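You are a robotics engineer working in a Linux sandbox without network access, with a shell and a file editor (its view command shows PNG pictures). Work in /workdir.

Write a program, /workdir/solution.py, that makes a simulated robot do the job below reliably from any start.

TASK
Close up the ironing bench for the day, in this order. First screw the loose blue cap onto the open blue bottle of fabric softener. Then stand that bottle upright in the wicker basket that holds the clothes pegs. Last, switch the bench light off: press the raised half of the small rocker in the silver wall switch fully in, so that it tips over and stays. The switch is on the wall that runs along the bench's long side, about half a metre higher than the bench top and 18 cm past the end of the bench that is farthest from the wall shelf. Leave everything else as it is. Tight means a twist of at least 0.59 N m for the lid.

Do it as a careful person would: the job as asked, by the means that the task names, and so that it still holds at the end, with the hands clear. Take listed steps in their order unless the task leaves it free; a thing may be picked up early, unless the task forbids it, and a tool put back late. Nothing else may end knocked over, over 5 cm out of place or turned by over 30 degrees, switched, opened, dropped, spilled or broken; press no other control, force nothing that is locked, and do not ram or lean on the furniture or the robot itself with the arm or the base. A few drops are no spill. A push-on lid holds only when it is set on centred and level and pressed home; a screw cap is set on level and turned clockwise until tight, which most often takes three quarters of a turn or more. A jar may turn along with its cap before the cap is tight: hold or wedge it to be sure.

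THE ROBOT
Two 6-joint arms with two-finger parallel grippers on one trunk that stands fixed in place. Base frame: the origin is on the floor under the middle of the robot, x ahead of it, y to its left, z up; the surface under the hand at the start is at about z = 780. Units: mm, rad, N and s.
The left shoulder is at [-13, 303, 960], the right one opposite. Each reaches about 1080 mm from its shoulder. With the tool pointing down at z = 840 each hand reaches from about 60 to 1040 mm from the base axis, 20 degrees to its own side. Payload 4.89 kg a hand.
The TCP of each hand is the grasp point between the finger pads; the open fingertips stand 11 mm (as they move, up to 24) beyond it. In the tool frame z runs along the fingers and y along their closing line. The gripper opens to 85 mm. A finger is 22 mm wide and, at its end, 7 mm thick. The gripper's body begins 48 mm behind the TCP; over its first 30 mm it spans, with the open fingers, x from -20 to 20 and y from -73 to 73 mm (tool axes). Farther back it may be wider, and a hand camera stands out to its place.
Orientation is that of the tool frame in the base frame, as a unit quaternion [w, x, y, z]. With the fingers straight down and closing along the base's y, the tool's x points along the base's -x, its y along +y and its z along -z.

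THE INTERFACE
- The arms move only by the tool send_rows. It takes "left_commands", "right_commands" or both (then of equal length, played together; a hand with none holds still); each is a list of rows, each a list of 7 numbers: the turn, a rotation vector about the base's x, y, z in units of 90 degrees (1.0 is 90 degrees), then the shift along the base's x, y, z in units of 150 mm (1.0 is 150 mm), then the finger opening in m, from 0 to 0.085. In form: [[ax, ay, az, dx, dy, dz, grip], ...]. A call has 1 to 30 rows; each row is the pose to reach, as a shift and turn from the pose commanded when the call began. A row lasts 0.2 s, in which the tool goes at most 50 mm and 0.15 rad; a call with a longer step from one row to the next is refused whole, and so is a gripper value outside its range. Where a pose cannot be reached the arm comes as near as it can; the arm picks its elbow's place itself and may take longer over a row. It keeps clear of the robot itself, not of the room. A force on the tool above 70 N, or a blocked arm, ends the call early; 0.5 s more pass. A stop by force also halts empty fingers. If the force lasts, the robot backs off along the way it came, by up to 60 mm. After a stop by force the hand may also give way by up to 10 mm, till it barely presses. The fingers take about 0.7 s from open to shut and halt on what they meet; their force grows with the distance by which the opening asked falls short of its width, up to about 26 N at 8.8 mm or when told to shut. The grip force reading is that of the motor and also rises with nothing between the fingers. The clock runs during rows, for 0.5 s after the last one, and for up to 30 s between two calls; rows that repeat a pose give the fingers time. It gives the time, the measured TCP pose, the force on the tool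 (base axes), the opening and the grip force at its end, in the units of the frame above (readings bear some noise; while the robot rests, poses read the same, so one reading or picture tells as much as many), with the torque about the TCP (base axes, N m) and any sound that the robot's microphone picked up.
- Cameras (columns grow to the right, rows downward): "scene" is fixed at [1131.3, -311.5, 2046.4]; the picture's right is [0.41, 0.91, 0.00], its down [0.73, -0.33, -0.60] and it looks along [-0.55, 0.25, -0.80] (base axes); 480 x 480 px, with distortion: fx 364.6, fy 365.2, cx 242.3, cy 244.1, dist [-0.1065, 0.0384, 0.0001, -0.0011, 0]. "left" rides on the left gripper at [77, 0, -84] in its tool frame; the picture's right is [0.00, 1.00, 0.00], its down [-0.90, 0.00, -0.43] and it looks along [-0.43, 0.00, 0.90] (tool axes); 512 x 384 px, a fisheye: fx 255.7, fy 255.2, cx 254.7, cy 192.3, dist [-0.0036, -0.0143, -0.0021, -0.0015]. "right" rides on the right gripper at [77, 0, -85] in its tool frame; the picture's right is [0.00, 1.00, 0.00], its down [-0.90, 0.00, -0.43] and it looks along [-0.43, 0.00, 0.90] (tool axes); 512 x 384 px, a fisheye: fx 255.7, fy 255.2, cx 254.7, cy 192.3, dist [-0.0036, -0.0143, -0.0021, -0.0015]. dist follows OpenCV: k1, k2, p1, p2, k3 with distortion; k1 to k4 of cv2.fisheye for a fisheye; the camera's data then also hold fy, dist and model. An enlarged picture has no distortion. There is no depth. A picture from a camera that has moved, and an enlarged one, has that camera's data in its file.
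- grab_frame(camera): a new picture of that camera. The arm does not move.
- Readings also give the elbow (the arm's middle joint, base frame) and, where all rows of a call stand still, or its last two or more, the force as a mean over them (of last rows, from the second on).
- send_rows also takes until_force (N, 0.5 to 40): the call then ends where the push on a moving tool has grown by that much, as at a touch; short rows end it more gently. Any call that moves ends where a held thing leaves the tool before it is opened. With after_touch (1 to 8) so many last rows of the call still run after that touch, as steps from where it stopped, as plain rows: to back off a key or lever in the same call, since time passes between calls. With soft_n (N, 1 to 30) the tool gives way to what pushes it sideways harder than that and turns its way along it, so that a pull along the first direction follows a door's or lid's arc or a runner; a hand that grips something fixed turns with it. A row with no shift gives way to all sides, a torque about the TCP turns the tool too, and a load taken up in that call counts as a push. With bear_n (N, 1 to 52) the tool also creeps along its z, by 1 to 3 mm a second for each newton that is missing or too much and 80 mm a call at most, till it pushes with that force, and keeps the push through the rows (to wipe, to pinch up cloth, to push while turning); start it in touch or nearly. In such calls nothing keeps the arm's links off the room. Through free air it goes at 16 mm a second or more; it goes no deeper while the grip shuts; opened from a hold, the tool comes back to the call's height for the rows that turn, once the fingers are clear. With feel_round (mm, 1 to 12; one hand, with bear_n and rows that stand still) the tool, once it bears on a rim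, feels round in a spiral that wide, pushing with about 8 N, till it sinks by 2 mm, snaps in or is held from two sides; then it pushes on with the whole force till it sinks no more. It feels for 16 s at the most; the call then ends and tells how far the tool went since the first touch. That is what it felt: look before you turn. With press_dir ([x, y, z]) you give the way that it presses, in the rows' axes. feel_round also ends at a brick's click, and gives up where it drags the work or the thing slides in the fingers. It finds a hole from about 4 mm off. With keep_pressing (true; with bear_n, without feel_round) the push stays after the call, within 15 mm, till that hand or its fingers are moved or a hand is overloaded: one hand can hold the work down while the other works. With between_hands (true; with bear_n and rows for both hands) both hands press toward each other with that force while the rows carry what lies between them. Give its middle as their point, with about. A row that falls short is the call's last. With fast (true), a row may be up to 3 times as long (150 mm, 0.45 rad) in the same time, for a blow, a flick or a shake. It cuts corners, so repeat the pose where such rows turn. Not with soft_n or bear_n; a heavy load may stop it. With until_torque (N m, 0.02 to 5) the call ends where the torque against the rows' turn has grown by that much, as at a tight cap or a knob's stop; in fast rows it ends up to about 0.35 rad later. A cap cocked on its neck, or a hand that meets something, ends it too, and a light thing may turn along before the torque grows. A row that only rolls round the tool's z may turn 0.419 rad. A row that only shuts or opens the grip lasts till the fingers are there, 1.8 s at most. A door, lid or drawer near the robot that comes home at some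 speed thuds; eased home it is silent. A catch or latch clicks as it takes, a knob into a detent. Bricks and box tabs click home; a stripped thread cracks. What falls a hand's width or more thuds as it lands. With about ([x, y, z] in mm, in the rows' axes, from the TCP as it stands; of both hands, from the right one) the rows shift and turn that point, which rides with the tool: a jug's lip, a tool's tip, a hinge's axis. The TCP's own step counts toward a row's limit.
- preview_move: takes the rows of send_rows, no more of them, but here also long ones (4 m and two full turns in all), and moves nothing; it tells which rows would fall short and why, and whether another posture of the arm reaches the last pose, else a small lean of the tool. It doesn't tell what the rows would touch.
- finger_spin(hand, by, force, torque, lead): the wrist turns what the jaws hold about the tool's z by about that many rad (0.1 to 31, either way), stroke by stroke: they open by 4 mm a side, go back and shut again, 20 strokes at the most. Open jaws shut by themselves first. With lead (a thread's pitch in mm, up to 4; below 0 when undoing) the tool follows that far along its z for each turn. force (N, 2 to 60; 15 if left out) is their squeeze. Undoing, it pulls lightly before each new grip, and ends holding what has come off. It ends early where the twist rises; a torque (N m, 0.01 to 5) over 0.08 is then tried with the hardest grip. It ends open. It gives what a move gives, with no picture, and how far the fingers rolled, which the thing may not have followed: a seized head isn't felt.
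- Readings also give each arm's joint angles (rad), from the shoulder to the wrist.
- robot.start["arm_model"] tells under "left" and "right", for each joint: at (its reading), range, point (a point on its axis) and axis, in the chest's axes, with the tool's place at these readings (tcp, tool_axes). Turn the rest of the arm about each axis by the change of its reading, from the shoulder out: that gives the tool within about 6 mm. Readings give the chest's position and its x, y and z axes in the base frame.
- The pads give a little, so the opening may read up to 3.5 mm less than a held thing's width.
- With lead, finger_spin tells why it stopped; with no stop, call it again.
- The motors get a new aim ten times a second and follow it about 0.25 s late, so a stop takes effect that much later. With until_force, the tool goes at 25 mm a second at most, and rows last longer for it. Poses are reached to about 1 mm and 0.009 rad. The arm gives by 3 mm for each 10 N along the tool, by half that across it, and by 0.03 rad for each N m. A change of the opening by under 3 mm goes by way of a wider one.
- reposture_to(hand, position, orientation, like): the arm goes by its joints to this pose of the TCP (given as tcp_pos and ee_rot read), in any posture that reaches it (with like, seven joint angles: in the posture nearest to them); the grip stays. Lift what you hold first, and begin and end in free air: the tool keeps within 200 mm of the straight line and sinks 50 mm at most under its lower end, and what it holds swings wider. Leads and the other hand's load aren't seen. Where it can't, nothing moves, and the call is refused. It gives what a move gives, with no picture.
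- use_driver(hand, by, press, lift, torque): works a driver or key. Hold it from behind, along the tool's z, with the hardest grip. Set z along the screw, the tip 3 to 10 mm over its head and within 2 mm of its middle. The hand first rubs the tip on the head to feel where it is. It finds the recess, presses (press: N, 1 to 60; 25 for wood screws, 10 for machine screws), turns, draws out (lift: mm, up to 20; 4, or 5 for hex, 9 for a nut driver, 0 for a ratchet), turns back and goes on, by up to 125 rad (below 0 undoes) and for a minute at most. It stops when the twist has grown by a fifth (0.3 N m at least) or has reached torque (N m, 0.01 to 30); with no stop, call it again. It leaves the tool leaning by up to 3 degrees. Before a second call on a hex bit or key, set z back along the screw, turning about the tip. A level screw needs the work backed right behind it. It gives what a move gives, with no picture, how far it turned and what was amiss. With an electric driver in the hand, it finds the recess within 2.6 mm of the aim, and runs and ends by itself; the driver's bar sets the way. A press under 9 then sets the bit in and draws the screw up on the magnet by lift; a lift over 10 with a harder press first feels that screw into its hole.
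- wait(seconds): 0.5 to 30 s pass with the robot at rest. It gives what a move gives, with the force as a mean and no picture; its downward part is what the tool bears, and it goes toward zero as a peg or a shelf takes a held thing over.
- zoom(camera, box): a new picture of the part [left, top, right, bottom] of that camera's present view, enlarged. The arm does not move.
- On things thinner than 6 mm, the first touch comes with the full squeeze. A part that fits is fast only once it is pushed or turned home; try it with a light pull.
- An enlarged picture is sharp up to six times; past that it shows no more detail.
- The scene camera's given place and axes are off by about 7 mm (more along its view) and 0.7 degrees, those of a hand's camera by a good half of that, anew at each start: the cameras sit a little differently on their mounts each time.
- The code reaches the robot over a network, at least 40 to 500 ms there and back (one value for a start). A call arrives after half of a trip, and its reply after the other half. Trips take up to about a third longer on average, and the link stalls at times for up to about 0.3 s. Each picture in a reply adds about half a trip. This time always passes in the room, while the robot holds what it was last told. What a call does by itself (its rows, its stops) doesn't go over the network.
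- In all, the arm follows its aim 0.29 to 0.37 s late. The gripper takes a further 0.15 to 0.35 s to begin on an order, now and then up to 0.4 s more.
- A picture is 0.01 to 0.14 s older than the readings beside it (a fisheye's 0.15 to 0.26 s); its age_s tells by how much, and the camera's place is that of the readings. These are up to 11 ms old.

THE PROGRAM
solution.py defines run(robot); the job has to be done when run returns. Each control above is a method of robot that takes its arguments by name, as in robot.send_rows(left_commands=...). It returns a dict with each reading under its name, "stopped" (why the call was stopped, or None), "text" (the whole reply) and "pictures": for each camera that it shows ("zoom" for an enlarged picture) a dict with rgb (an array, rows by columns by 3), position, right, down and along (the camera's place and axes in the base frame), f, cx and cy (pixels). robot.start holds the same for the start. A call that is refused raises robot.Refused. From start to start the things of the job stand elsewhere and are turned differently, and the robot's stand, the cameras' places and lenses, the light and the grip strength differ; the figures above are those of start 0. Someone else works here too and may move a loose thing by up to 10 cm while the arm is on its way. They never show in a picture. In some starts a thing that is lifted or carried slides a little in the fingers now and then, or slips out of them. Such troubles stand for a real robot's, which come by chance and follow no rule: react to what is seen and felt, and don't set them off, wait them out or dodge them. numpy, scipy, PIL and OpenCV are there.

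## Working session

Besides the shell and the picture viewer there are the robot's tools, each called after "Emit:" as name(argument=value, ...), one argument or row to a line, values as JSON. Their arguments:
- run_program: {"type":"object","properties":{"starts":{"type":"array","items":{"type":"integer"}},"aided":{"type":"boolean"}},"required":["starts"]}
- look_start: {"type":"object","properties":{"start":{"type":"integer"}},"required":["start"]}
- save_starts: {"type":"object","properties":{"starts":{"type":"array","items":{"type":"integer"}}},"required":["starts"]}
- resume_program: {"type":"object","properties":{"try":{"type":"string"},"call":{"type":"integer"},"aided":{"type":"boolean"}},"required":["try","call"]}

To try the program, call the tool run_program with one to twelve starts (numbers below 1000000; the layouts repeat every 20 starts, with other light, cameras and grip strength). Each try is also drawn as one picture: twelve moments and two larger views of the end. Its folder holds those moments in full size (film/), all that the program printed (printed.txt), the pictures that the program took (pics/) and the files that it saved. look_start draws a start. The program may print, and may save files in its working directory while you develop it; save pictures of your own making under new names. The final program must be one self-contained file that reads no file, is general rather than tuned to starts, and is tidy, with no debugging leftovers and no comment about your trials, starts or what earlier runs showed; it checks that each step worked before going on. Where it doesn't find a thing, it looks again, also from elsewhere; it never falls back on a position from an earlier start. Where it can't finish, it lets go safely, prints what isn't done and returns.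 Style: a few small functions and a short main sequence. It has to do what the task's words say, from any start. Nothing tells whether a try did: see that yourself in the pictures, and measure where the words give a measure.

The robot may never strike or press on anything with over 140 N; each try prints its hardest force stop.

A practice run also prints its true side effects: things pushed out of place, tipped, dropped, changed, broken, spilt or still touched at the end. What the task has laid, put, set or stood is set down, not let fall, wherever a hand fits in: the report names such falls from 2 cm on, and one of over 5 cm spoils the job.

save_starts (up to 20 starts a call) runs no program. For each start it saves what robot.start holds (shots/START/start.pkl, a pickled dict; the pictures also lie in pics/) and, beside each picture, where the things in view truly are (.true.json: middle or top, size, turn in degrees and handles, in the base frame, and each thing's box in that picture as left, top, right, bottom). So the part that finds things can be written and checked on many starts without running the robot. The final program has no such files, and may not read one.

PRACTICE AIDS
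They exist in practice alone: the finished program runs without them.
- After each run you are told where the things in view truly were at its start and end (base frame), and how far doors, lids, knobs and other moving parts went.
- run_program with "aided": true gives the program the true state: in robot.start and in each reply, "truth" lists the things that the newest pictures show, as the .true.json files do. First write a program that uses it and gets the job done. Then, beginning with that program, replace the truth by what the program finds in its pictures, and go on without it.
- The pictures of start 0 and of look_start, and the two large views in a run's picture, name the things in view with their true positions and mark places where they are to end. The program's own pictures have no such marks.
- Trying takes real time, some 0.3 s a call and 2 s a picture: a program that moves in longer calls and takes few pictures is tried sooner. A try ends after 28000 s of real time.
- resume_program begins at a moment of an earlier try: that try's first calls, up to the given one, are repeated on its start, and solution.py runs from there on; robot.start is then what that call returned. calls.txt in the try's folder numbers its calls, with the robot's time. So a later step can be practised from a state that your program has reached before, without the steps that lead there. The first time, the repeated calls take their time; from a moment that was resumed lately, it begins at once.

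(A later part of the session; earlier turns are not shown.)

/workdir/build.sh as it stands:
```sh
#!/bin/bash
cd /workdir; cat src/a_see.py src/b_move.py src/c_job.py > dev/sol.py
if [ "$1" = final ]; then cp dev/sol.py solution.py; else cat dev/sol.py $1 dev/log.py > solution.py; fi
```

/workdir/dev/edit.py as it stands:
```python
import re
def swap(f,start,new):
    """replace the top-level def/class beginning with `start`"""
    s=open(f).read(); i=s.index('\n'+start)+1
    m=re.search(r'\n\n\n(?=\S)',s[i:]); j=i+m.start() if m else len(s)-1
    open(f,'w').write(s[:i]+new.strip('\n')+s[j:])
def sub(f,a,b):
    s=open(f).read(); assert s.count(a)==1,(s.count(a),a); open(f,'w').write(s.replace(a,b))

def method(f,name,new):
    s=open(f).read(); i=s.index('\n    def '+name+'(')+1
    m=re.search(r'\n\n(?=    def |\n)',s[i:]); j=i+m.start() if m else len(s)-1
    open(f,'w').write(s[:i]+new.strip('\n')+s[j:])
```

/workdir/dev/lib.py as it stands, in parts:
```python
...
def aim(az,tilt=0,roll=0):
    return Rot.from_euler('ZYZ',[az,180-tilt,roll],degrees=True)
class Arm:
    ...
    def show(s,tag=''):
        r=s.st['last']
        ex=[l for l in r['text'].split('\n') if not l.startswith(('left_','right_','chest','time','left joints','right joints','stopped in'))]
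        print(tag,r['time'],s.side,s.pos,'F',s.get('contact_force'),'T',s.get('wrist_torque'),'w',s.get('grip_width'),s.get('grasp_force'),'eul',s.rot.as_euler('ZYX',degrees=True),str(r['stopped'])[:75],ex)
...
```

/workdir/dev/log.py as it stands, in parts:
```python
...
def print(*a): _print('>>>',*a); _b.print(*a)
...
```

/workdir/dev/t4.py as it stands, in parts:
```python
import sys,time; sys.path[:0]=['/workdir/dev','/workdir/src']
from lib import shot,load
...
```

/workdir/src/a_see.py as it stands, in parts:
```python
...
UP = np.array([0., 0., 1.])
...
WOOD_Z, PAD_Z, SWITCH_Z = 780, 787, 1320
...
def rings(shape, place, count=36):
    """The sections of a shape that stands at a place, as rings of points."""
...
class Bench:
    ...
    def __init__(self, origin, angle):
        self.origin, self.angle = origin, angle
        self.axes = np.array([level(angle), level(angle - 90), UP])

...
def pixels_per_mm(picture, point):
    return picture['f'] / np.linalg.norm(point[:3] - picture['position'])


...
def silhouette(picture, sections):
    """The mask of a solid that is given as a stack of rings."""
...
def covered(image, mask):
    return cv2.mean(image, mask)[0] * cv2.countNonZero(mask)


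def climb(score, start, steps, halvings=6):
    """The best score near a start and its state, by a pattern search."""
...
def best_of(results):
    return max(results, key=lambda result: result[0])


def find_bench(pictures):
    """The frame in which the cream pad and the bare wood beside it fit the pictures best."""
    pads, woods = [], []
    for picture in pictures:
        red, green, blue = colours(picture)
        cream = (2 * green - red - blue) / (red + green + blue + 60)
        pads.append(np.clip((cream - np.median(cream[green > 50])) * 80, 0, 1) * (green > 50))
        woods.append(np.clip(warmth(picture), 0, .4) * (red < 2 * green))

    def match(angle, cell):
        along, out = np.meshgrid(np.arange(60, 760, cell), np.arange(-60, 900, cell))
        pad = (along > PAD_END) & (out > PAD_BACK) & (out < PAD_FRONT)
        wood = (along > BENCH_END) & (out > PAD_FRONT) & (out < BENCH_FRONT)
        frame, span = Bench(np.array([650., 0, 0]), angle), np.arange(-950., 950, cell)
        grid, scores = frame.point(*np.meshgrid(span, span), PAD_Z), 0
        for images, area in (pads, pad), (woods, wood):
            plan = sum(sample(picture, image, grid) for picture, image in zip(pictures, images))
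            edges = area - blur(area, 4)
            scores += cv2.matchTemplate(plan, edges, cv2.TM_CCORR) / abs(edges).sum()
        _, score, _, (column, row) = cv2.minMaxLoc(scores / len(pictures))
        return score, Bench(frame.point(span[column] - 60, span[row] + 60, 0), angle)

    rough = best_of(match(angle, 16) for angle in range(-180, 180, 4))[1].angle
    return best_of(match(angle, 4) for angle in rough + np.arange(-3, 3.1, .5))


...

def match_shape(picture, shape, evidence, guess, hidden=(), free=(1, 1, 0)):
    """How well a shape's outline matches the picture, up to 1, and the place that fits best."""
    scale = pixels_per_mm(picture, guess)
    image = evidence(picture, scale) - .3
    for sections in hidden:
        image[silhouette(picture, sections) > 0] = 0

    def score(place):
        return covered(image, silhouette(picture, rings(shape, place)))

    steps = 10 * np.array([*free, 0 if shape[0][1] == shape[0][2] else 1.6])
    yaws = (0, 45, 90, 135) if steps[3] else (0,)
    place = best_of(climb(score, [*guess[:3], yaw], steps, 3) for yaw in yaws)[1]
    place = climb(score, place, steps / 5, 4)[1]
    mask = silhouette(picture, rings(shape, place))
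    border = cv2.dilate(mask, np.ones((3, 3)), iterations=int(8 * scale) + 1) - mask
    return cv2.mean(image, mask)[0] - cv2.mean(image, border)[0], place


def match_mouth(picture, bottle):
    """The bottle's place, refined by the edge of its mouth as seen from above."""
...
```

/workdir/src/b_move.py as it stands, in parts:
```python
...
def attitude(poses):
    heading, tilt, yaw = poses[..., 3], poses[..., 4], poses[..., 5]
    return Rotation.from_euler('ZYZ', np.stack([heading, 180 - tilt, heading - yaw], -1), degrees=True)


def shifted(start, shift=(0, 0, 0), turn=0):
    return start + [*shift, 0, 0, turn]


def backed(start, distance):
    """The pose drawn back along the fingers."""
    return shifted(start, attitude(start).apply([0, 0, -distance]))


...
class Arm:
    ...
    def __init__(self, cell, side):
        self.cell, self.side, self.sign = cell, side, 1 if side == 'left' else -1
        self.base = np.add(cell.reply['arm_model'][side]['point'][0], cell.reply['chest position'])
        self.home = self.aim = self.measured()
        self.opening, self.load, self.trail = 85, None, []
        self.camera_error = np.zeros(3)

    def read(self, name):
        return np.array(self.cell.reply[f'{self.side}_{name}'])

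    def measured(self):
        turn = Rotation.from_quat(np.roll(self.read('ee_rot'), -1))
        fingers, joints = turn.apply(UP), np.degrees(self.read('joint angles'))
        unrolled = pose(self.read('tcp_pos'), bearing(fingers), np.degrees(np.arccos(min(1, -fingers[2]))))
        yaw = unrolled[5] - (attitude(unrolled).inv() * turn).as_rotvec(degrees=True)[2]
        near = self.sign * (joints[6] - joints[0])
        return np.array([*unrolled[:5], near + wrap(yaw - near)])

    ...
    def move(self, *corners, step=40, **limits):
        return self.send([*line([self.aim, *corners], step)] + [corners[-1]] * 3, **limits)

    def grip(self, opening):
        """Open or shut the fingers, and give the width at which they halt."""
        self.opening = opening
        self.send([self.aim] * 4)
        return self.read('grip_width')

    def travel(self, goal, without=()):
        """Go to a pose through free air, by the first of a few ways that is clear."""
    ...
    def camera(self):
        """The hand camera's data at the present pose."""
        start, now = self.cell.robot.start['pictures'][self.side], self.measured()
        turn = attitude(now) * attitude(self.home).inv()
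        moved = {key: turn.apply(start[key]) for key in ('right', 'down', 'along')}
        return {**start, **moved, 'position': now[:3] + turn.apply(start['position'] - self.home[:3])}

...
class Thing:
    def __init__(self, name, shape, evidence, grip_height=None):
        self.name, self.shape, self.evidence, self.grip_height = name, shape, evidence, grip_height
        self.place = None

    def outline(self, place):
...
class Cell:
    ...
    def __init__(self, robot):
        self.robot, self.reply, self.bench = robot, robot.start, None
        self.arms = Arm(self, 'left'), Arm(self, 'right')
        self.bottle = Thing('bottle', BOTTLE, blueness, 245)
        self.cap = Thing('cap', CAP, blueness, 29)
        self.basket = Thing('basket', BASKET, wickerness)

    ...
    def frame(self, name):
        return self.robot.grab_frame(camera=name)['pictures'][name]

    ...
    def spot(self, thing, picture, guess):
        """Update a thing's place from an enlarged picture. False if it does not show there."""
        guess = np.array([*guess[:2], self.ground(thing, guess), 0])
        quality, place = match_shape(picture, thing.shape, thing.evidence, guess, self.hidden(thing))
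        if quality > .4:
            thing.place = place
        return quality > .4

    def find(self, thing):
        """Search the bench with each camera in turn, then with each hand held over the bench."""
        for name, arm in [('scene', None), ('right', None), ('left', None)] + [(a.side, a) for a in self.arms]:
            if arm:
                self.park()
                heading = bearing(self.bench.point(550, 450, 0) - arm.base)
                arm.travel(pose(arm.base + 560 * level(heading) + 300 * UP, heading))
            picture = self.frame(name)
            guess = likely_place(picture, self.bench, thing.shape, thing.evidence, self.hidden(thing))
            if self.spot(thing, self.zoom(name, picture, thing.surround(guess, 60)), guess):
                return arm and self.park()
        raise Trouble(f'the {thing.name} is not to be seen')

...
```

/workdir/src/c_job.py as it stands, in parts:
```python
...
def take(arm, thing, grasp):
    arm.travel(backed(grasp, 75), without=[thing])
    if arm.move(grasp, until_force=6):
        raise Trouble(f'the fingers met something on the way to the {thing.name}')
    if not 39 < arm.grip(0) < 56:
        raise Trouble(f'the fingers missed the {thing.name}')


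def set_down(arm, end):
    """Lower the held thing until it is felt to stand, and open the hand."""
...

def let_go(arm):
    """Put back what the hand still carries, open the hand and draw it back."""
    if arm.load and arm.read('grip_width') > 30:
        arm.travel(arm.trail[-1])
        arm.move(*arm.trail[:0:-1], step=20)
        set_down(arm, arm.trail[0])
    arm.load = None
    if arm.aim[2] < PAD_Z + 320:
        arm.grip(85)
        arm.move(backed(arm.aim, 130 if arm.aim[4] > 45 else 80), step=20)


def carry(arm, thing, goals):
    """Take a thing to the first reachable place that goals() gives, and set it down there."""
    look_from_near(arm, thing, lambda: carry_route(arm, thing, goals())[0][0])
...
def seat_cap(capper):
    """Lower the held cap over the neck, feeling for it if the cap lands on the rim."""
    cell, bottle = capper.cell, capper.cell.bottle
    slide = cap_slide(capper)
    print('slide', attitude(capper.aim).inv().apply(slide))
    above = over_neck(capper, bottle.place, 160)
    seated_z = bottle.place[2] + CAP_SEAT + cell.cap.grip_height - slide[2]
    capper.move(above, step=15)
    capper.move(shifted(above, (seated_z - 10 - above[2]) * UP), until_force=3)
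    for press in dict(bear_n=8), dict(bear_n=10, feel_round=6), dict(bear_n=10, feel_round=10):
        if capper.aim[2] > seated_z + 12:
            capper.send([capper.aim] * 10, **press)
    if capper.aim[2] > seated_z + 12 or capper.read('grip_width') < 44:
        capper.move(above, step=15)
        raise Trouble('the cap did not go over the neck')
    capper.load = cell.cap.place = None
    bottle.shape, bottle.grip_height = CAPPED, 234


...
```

```bash
cd /workdir; for d in runs/01[2-6]*; do [ -f $d/log.txt ] || continue; echo "== $d"; grep -A3 -E "fetch_cap>take>grip|fetch_cap>move|hold_bottle>travel>move . .* w 4|seat_cap>move" $d/log.txt | grep -E "fetch_cap>take>grip|fetch_cap>move|hold_bottle>travel>move . .* w 4|seat_cap>move|TRUE lid" | sed -E 's/ F \[.*w ([0-9.]+) .*/ w \1/' | tr '\n' '|' | sed -E 's/ +/ /g; s/fetch_cap>|hold_bottle>|seat_cap>|take>|travel>//g; s/\.0//g' | cut -c1-520; echo; grep "slide" $d/log.txt | grep '>>>'; done
```

```text
== runs/014_start1
22 32.5 grip r [719.6, -552.9, 809] w 48.9| TRUE lid [720, -551, 798] 44 0|23 34.9 move r [720.5, -551.9, 868.9] w 48.9| TRUE lid [721, -550, 858] 44 0|25 39.5 move r [699.3, -282.2, 1116.7] w 48.9| TRUE lid [699, -280, 1106] 61 0| TRUE lid [699, -280, 1105] 61 0|36 63 move r [688.5, -358.6, 1101.1] w 48.9| TRUE lid [687, -358, 1090] 130 0|37 65.1 move r [689.2, -357.9, 1079.2] w 2| TRUE lid [688, -357, 1068] 130 0|

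== runs/014_start4
30 56.9 grip r [721.9, -551.8, 809.1] w 48.9| TRUE lid [722, -552, 798] 45 0|31 59.2 move r [722.2, -551.4, 869.3] w 48.9| TRUE lid [722, -552, 858] 45 0|33 63.8 move r [735.7, -284.5, 1117.6] w 48.3| TRUE lid [736, -285, 1115] 58 0|44 87.1 move r [727.7, -361.7, 1100.9] w 48.3| TRUE lid [728, -362, 1100] 128 0|45 89.7 move r [727.7, -361.7, 1068.5] w 2| TRUE lid [728, -362, 1068] 128 0|

== runs/014_start5
32 61.4 grip r [721.9, -552.2, 810.6] w 48.9| TRUE lid [722, -552, 798] 45 0|33 63.8 move r [720.4, -550.3, 869.1] w 48.9| TRUE lid [721, -550, 857] 45 0|35 68.6 move r [786.8, -296.8, 1115.6] w 48.9| TRUE lid [787, -297, 1103] 60 0|46 92 move r [781.6, -373.3, 1102.2] w 48.9| TRUE lid [781, -373, 1090] 130 0|47 94.2 move r [780.5, -374.1, 1080.9] w 2| TRUE lid [780, -374, 1068] 130 0| TRUE lid [780, -374, 1068] 130 1|

== runs/014_start6
19 28.5 grip r [755.3, -586.5, 808.7] w 49.3| TRUE lid [755, -587, 798] 44 0|20 30.8 move r [755.4, -586.4, 868] w 49.3| TRUE lid [755, -587, 857] 44 0|22 35.8 move r [675.6, -212.8, 1118.3] w 48.3| TRUE lid [675, -213, 1108] 64 0|33 58 move r [675.1, -289.8, 1101.7] w 48.3| TRUE lid [675, -290, 1091] 134 0|34 61.3 move r [675.2, -289, 1049.2] w 3| TRUE lid [675, -289, 1039] 134 0|

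== runs/014_start9
30 55.9 grip r [757.3, -589.7, 809.2] w 49| TRUE lid [758, -588, 798] 44 0|31 58.3 move r [757.8, -588.3, 870.2] w 49| TRUE lid [759, -586, 859] 44 0|33 63.2 move r [717.8, -276.6, 1117.6] w 49| TRUE lid [718, -274, 1106] 62 0|44 86.1 move r [708.8, -355.4, 1100.9] w 49| TRUE lid [707, -355, 1090] 132 0|45 88.2 move r [708.1, -355.4, 1079.4] w 1| TRUE lid [706, -355, 1068] 132 0| TRUE lid [706, -354, 1068] 132 0|

== runs/015_start0
98 190.6 grip r [721.8, -550.6, 811.2] w 49.2|99 192.7 move r [721.4, -551.1, 870.2] w 49.2| TRUE lid [721, -552, 857] 45 0|101 196.9 move r [571, -330.5, 1108.8] w 49.2| TRUE lid [571, -332, 1096] 54 0|112 217.7 move r [554.6, -406.4, 1094.5] w 49.2| TRUE lid [555, -407, 1082] 124 0|113 219.5 move r [553.8, -405.7, 1074.1] w 1| TRUE lid [555, -406, 1061] 124 0|

== runs/015_start13
82 158.1 grip r [722.2, -551.1, 808.4] w 49.3| TRUE lid [722, -552, 798] 45 0|83 160.2 move r [721.2, -550.9, 868.2] w 49.3| TRUE lid [721, -552, 858] 45 0|85 165 move r [679.4, -186.9, 1117.3] w 49.3| TRUE lid [680, -188, 1107] 70 0| TRUE lid [679, -188, 1107] 70 0|96 184.8 move r [681.2, -262.6, 1100.4] w 49.3| TRUE lid [682, -263, 1090] 140 0|97 186.7 move r [681.2, -262.8, 1078.2] w 2| TRUE lid [682, -263, 1068] 140 0|

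== runs/016_start14
19 27.9 grip r [720, -552.9, 809] w 49.3| TRUE lid [721, -551, 798] 45 0|20 30.1 move r [720.5, -552.3, 867.9] w 49.3| TRUE lid [721, -551, 857] 45 0|22 34.7 move r [667.9, -261.5, 1123.8] w 48.7| TRUE lid [668, -260, 1113] 57 0|32 54.1 move r [661.9, -340.9, 1101.5] w 48.7| TRUE lid [661, -340, 1090] 127 0|33 56.1 move r [660.9, -340.9, 1079.8] w 1| TRUE lid [660, -340, 1069] 127 0|

>>> slide [ 5.5 -0.5 -1.5]
== runs/016_start15
31 50.2 grip r [719.4, -549.4, 808.2] w 48.7| TRUE lid [719, -551, 798] 44 0|32 52.3 move r [719.6, -548.9, 868.6] w 48.7| TRUE lid [719, -550, 859] 44 0|34 56.4 move r [793.6, -303.3, 1121.4] w 48.7| TRUE lid [793, -305, 1112] 59 1| TRUE lid [794, -305, 1111] 59 1|44 74.8 move r [782.1, -376.5, 1101] w 48.7| TRUE lid [783, -377, 1091] 129 1|45 76.7 move r [782.5, -376.2, 1078.1] w 2| TRUE lid [784, -377, 1068] 129 1|

>>> slide [ 2.  2. -2.]
== runs/016_start16
31 53.5 grip r [719, -550.8, 809] w 48.6| TRUE lid [719, -551, 798] 44 0|32 55.7 move r [721.3, -550.7, 869.3] w 48.6| TRUE lid [721, -550, 859] 44 0|34 60.5 move r [686.5, -174.7, 1123.6] w 48.6| TRUE lid [686, -175, 1113] 70 0| TRUE lid [687, -175, 1113] 70 0|44 80.5 move r [691.1, -251.4, 1100.7] w 48.6| TRUE lid [691, -251, 1090] 140 0|45 82.6 move r [690.7, -252, 1079] w 2| TRUE lid [691, -252, 1068] 140 0|

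>>> slide [ 2.4  1.1 -0. ]
== runs/016_start17
19 32.6 grip r [755.6, -586.6, 808.6] w 49.2|20 35 move r [756.2, -587, 870.2] w 49.2| TRUE lid [756, -587, 860] 45 0|22 40.1 move r [716.6, -234.1, 1121.3] w 49.2| TRUE lid [716, -234, 1111] 66 0| TRUE lid [717, -234, 1111] 66 0|32 61.6 move r [714.4, -314.4, 1101] w 49.2| TRUE lid [714, -314, 1090] 135 0|33 63.8 move r [713.4, -315.1, 1078.4] w 1| TRUE lid [713, -315, 1068] 135 0| TRUE lid [714, -315, 1068] 136 0|

>>> slide [ 0.5  0.5 -0.3]
== runs/016_start18
36 55.6 grip r [721.1, -552.2, 810.9] w 49.3|37 57.9 move r [719.6, -553.5, 870.2] w 49.3| TRUE lid [720, -553, 857] 45 0|39 62.3 move r [787.7, -313, 1120.8] w 49.3| TRUE lid [788, -313, 1108] 59 0|49 82.6 move r [774.2, -390, 1100.8] w 49.3| TRUE lid [774, -390, 1088] 129 0|50 85.7 move r [773.3, -390.5, 1051.6] w 2| TRUE lid [773, -390, 1039] 129 0|

>>> slide [ 2.9 -1.2 -6.2]
== runs/016_start19
52 89.7 grip l [820.9, 78.8, 807.8] w 49.5| TRUE lid [820, 76, 798] 91 0|53 91.9 move l [820.9, 78.4, 867.7] w 49.2| TRUE lid [820, 75, 858] 94 0|55 94.9 move l [729.1, 80.7, 1115.5] w 49.2| TRUE lid [727, 77, 1106] 86 0| TRUE lid [728, 77, 1106] 86 0|65 112.5 move l [697.9, 12.6, 1094.7] w 49.2| TRUE lid [701, 10, 1085] 157 0|66 114.5 move l [697.2, 12.1, 1070.8] w 2| TRUE lid [700, 10, 1061] 157 0| TRUE lid [700, 9, 1061] 157 0|

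>>> slide [2.1 0.5 3. ]
== runs/016_start20
31 56.4 grip r [720.7, -553.1, 809.1] w 49.1|32 58.5 move r [721.2, -552.4, 868.6] w 49.1| TRUE lid [722, -551, 858] 45 0|34 63 move r [535.5, -294.2, 1116.5] w 49.1| TRUE lid [536, -293, 1105] 58 0|44 83.1 move r [521, -369.4, 1094.8] w 48.8| TRUE lid [520, -368, 1084] 122 0|45 85.1 move r [520.6, -369.1, 1072] w 2| TRUE lid [520, -368, 1061] 122 0|

>>> slide [ 1.2 -2.   0. ]
== runs/016_start21
19 28.1 grip r [720, -550, 808.5] w 48.8| TRUE lid [720, -551, 798] 44 0|20 30.3 move r [722.1, -550.6, 870] w 48.8| TRUE lid [722, -552, 860] 44 0|22 34.6 move r [700.7, -280.1, 1120.4] w 48.8| TRUE lid [701, -281, 1110] 60 0| TRUE lid [700, -281, 1110] 60 0|32 54.9 move r [691.3, -356.5, 1100.4] w 48.8| TRUE lid [692, -357, 1090] 130 0|33 56.9 move r [690.6, -355.9, 1078.4] w 1| TRUE lid [692, -356, 1068] 130 0|

>>> slide [ 3.3  0.4 -5. ]
== runs/016_start22
32 63.4 grip r [721.3, -552.7, 809.3] w 49.1| TRUE lid [722, -552, 798] 45 0|33 65.8 move r [721.4, -552.7, 868.7] w 49.1| TRUE lid [722, -552, 858] 45 0|35 70.7 move r [760.1, -308.4, 1122.7] w 49.1| TRUE lid [760, -307, 1111] 60 0| TRUE lid [761, -308, 1112] 60 0|45 93.5 move r [749.7, -383.6, 1101.1] w 49.1| TRUE lid [749, -383, 1090] 130 0|46 96.9 move r [750.3, -384.8, 1049.8] w 3| TRUE lid [749, -384, 1038] 130 0|

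>>> slide [ 4.3 -1.4  2.2]
== runs/016_start23
31 54.7 grip r [722, -552.4, 808.2] w 49.1| TRUE lid [722, -552, 798] 45 0|32 57 move r [721, -551, 870.1] w 49.1| TRUE lid [721, -551, 860] 45 0|34 61.6 move r [773.4, -285.7, 1123.5] w 49.1| TRUE lid [773, -286, 1113] 61 0|44 81.5 move r [762.9, -365.5, 1101.4] w 48.9| TRUE lid [763, -365, 1091] 131 0|45 83.5 move r [762.6, -363.8, 1078.3] w 2| TRUE lid [762, -364, 1068] 131 0|

>>> slide [ 4.4 -1.   1. ]
== runs/016_start5
33 63 grip r [724.5, -551.8, 810.6] w 49.2| TRUE lid [724, -553, 798] 44 0|34 65.4 move r [724.4, -552.1, 868.3] w 49.2| TRUE lid [724, -553, 856] 44 0|36 70.2 move r [791.9, -316.4, 1123.3] w 48.4| TRUE lid [792, -317, 1119] 56 1| TRUE lid [792, -318, 1119] 56 1|46 92.5 move r [780.5, -391.5, 1102.1] w 48.4| TRUE lid [781, -392, 1098] 126 1|47 95 move r [779.2, -392.1, 1072.1] w 2| TRUE lid [780, -393, 1068] 126 1|

>>> slide [ 1.4 -2.5 -3. ]
== runs/016_start6
19 28.8 grip r [756, -587.5, 808.6] w 49.3|20 31 move r [755.7, -587.2, 868.2] w 49.3| TRUE lid [756, -587, 858] 45 0|22 36.1 move r [674.9, -212.4, 1123.6] w 48.3| TRUE lid [675, -212, 1119] 64 0| TRUE lid [675, -212, 1124] 64 0|32 56.9 move r [674.5, -290.1, 1100.9] w 48.3| TRUE lid [674, -290, 1101] 133 0|33 59.4 move r [674.3, -290.2, 1067.3] w 2| TRUE lid [674, -290, 1068] 133 0|

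>>> slide [  1.7  -0.3 -12.5]
```

```bash
cd /workdir; cat > dev/bias.py <<'E'
import re,glob,sys,numpy as np
np.set_printoptions(precision=1,suppress=True)
num=lambda s:[float(x) for x in re.findall(r'-?\d+\.?\d*',s)]
for f in sorted(sum([glob.glob(f'runs/{p}*/log.txt') for p in sys.argv[1:]],[])):
    true=None; est=None; prev=None
    for l in open(f):
        if 'TRUE fabric' in l: true=np.array(num(l))
        if 'match_shape' in l: est=np.array(num(l.split('[')[1].split(']')[0]))
        if 'carry>take>travel>move' in l: prev=np.array(num(l.split('[')[1].split(']')[0])); t0=true; e0=est
        if 'carry>take>grip' in l and 'fetch_cap' not in l:
            p=np.array(num(l.split('[')[1].split(']')[0])); d=p-prev; tilt=np.degrees(np.arctan2(np.hypot(*d[:2]),-d[2]))
            side=l.split()[3]; b=np.array([0,-170 if side=='r' else 170]); h=d[:2] if tilt>8 else p[:2]-b; h=h/np.linalg.norm(h)
            e=e0[:2]-t0[:2]
            print(f.split('/')[1],l.split()[2][:14],side,'tilt %2.0f'%tilt,'along %5.1f side %5.1f'%(e@h,h[0]*e[1]-h[1]*e[0]),'relyaw %4.0f'%((t0[3]-np.degrees(np.arctan2(h[1],h[0]))+90)%180-90),'w',l.split(' w ')[1].split()[:2])
E
python3 dev/bias.py 014 015 016; ls runs/016_start18/pics | head -60
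```

```text
014_start1 stand_in_baske r tilt 30 along   1.8 side  -0.6 relyaw  -69 w ['49.6', '35.5']
014_start4 ready_bottle>c r tilt  1 along   1.6 side   1.6 relyaw   68 w ['44.3', '43.7']
014_start4 stand_in_baske r tilt 45 along   3.6 side  -0.4 relyaw  -63 w ['49.2', '43.1']
014_start5 ready_bottle>c r tilt  1 along  -0.5 side  -0.4 relyaw   47 w ['43.2', '32.2']
014_start5 stand_in_baske r tilt 29 along   4.3 side   1.1 relyaw  -30 w ['49.2', '31.0']
014_start6 stand_in_baske r tilt 46 along   3.3 side  -1.2 relyaw  -85 w ['49.2', '36.7']
014_start9 ready_bottle>c r tilt  2 along  -2.8 side   0.3 relyaw   19 w ['43.0', '43.5']
014_start9 stand_in_baske r tilt 44 along   1.3 side  -0.1 relyaw  -21 w ['49.0', '42.7']
015_start0 ready_bottle>c r tilt  1 along  -2.2 side   0.3 relyaw   84 w ['42.9', '25.5']
016_start15 ready_bottle>c r tilt  0 along  -1.2 side   1.3 relyaw   75 w ['44.7', '35.0']
016_start15 stand_in_baske r tilt 31 along   4.8 side   0.6 relyaw  -44 w ['51.5', '34.6']
016_start16 ready_bottle>c r tilt  1 along   3.2 side  -7.2 relyaw   53 w ['43.8', '29.9']
016_start16 stand_in_baske r tilt 31 along   9.6 side   1.6 relyaw  -10 w ['53.9', '26.4']
016_start17 stand_in_baske r tilt 16 along   3.4 side  -1.0 relyaw  -61 w ['51.8', '25.3']
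016_start18 ready_bottle>c r tilt  1 along  -6.3 side   0.1 relyaw   33 w ['45.1', '43.5']
016_start18 stand_in_baske r tilt 31 along   4.8 side   1.6 relyaw  -31 w ['54.3', '42.1']
016_start18 stand_in_baske r tilt 29 along   7.6 side   2.3 relyaw  -30 w ['54.0', '42.4']
016_start19 ready_bottle>c l tilt 15 along   5.0 side  -5.7 relyaw  -40 w ['45.9', '29.4']
016_start19 stand_in_baske l tilt  1 along   0.4 side   1.5 relyaw   10 w ['49.6', '29.3']
016_start20 ready_bottle>c r tilt  1 along   5.3 side  -0.7 relyaw   84 w ['43.9', '34.6']
016_start20 stand_in_baske r tilt  0 along   1.1 side  -2.4 relyaw  -67 w ['50.2', '33.4']
016_start21 stand_in_baske r tilt 15 along   3.2 side  -0.4 relyaw  -68 w ['48.3', '38.0']
016_start22 ready_bottle>c r tilt  0 along   6.5 side  -3.6 relyaw  -48 w ['45.2', '31.5']
016_start22 stand_in_baske r tilt 16 along  -0.2 side  -1.9 relyaw  -58 w ['50.8', '29.3']
016_start23 ready_bottle>c r tilt  1 along   4.9 side  -2.4 relyaw    6 w ['44.7', '35.8']
016_start23 stand_in_baske r tilt 46 along   3.9 side   0.3 relyaw  -16 w ['50.3', '35.2']
016_start5 ready_bottle>c r tilt  1 along   1.1 side  -0.3 relyaw   47 w ['44.4', '32.3']
016_start5 stand_in_baske r tilt 14 along   1.1 side  -2.3 relyaw  -34 w ['51.7', '31.1']
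016_start6 stand_in_baske r tilt 32 along   4.1 side  -1.4 relyaw  -86 w ['48.8', '36.1']
000_left.json
000_left.png
000_right.json
000_right.png
000_scene.json
000_scene.png
001_scene.json
001_scene.png
002_zoom.json
002_zoom.png
003_scene.json
003_scene.png
004_zoom.json
004_zoom.png
005_scene.json
005_scene.png
006_zoom.json
006_zoom.png
010_zoom.json
010_zoom.png
013_zoom.json
013_zoom.png
027_zoom.json
027_zoom.png
032_zoom.json
032_zoom.png
035_zoom.json
035_zoom.png
039_zoom.json
039_zoom.png
051_zoom.json
051_zoom.png
054_zoom.json
054_zoom.png
058_zoom.json
058_zoom.png
059_zoom.json
059_zoom.png
086_scene.json
086_scene.png
087_zoom.json
087_zoom.png
090_zoom.json
090_zoom.png
094_zoom.json
094_zoom.png
104_scene.json
104_scene.png
105_zoom.json
105_zoom.png
108_zoom.json
108_zoom.png
112_zoom.json
112_zoom.png
121_scene.json
121_scene.png
122_zoom.json
122_zoom.png
125_zoom.json
125_zoom.png
```

```bash
cd /workdir; cp -r src /tmp/src_ctx2; cat > /tmp/ed.py <<'E'
import sys; sys.path.insert(0,'/workdir/dev')
from edit import *
A,B,C='src/a_see.py','src/b_move.py','src/c_job.py'
swap(A,'def match_shape','''
def match_shape(picture, shape, evidence, guess, hidden=(), free=(1, 1, 0)):
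    """How well a shape's outline matches the picture, up to 1, and the place that fits best."""
    scale = pixels_per_mm(picture, guess)
    shown = np.ones(picture['rgb'].shape[:2], np.uint8)
    for sections in hidden:
        shown[silhouette(picture, sections) > 0] = 0
    image = (evidence(picture, scale) - .3) * shown

    def score(place):
        return covered(image, silhouette(picture, rings(shape, place)))

    steps = 10 * np.array([*free, 0 if shape[0][1] == shape[0][2] else 1.6])
    yaws = (0, 45, 90, 135) if steps[3] else (0,)
    place = best_of(climb(score, [*guess[:3], yaw], steps, 3) for yaw in yaws)[1]
    place = climb(score, place, steps / 5, 4)[1]
    mask = silhouette(picture, rings(shape, place))
    border = cv2.dilate(mask, np.ones((3, 3)), iterations=int(8 * scale) + 1) - mask
    return cv2.mean(image, mask & shown)[0] - cv2.mean(image, border & shown)[0], place
''')
sub(B,"        self.home = self.aim = self.measured()\n","        self.start = self.aim = self.measured()\n        self.home = shifted(self.start, -40 * UP)\n")
sub(B,"turn = attitude(now) * attitude(self.home).inv()","turn = attitude(now) * attitude(self.start).inv()")
sub(B,"start['position'] - self.home[:3]","start['position'] - self.start[:3]")
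sub(B,"""    def __init__(self, name, shape, evidence, grip_height=None):
        self.name, self.shape, self.evidence, self.grip_height = name, shape, evidence, grip_height
        self.place = None
""","""    def __init__(self, name, shape, evidence, least_match, grip_height=None):
        self.name, self.shape, self.evidence = name, shape, evidence
        self.least_match, self.grip_height, self.place = least_match, grip_height, None
""")
sub(B,"blueness, 245)","blueness, .4, 245)")
sub(B,"blueness, 29)","blueness, .4, 29)")
sub(B,"BASKET, wickerness)","BASKET, wickerness, .28)")
sub(B,"""        if quality > .4:
            thing.place = place
        return quality > .4
""","""        if quality > thing.least_match:
            thing.place = place
        return quality > thing.least_match
""")
sub(B,"""    def find(self, thing):""",'''    def locate_bench(self):
        """Find the bench, turning the hand cameras for other views if need be. False if it does not show."""
        pictures = list(self.robot.start['pictures'].values())
        for turn in 30, -60, 30:
            quality, self.bench = match_bench(pictures)
            if quality > .12:
                return True
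            for arm in self.arms:
                arm.move(shifted(arm.aim, turn=turn))
            pictures = [self.frame(name) for name in self.robot.start['pictures']]
        return False

    def find(self, thing):''')
sub(A,"def find_bench(pictures):","def match_bench(pictures):")
swap(C,'def let_go','''
def let_go(arm):
    """Put back what the hand still carries, open the hand and draw it back."""
    if arm.load and arm.read('grip_width') > 30:
        arm.travel(arm.trail[-1])
        arm.move(*arm.trail[:0:-1], step=20)
        set_down(arm, arm.trail[0])
    among_things = arm.aim[2] < PAD_Z + 320
    if arm.load or among_things:
        arm.load = None
        arm.grip(85)
    if among_things:
        arm.move(backed(arm.aim, 130 if arm.aim[4] > 45 else 80), step=20)
''')
sub(C,"39 < arm.grip(0) < 56","39 < arm.grip(0) < 58")
sub(C,"CAPPED, 234","CAPPED, 238")
E
python3 /tmp/ed.py; grep -n find_bench -r dev/*.py | grep -v sol.py; cat dev/t4.py | head -30
```

```text
dev/t1.py:7:    q,b=find_bench(list(d['pictures'].values())); o+=f"{time.time()-t:.1f}s {q:.3f} {b.angle-bearing(np.array(T['rocker']['axis'])):5.1f} {b.local(np.array(T['rocker']['centre']))[:2].round().astype(int)} | "
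import sys,time; sys.path[:0]=['/workdir/dev','/workdir/src']
from lib import shot,load
from a_see import *
np.set_printoptions(precision=1,suppress=True,linewidth=200)
D=[(load(f'runs/003_start13/pics/{k}_zoom'),np.array([680,-260,787,143.])) for k in('002','008','011','014','019','021')]
for s in (1,3,7,8,13):
    T=shot(s)[1]['softener']; D.append((load(f'runs/004_start{s}/pics/002_zoom'),np.array([*T['centre'][:2],787,T['yaw']])))
def ev(p):
    r,g,b=colours(p); return np.clip((b-r)/(b+15)*8+.9,0,1)
E=[ev(p)-.4 for p,_ in D]
sh=np.array(BOTTLE,float); P=[t.copy() for _,t in D]
def sc(i,sh,pl): return covered(E[i],silhouette(D[i][0],rings(sh,pl)))/pixels_per_mm(D[i][0],pl)**2
for it in range(3):
    P=[climb(lambda pl:sc(i,sh,pl),P[i],[4,4,0,0],5)[1] for i in range(len(D))]
    st=np.tile([2,1,1,.2],(len(sh),1)); st[:4]=0; st[-1]=0
    sh=climb(lambda v:sum(sc(i,v.reshape(-1,4),P[i]) for i in range(len(D))),sh.ravel(),st.ravel(),2)[1].reshape(-1,4)
print(sh)
a=[]
for p,t in D:
    q,pl=match_shape(p,sh,blueness,t+[10,10,0,0]); q0,pl0=match_shape(p,BOTTLE,blueness,t+[10,10,0,0])
    print(f'{q:.2f}',(pl-t)[:2],wrap(pl[3]-t[3],180),'|',f'{q0:.2f}',(pl0-t)[:2],wrap(pl0[3]-t[3],180))
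    im=p['rgb'][:,:,::-1].copy(); cs,_=cv2.findContours(silhouette(p,rings(sh,pl)),0,1); cv2.drawContours(im,cs,-1,(0,255,0),1)
    a.append(cv2.resize(im,(400,400),interpolation=cv2.INTER_AREA))
cv2.imwrite('v/a.png',np.vstack([np.hstack(a[:3]),np.hstack([a[4],a[7],a[9]])]))
```

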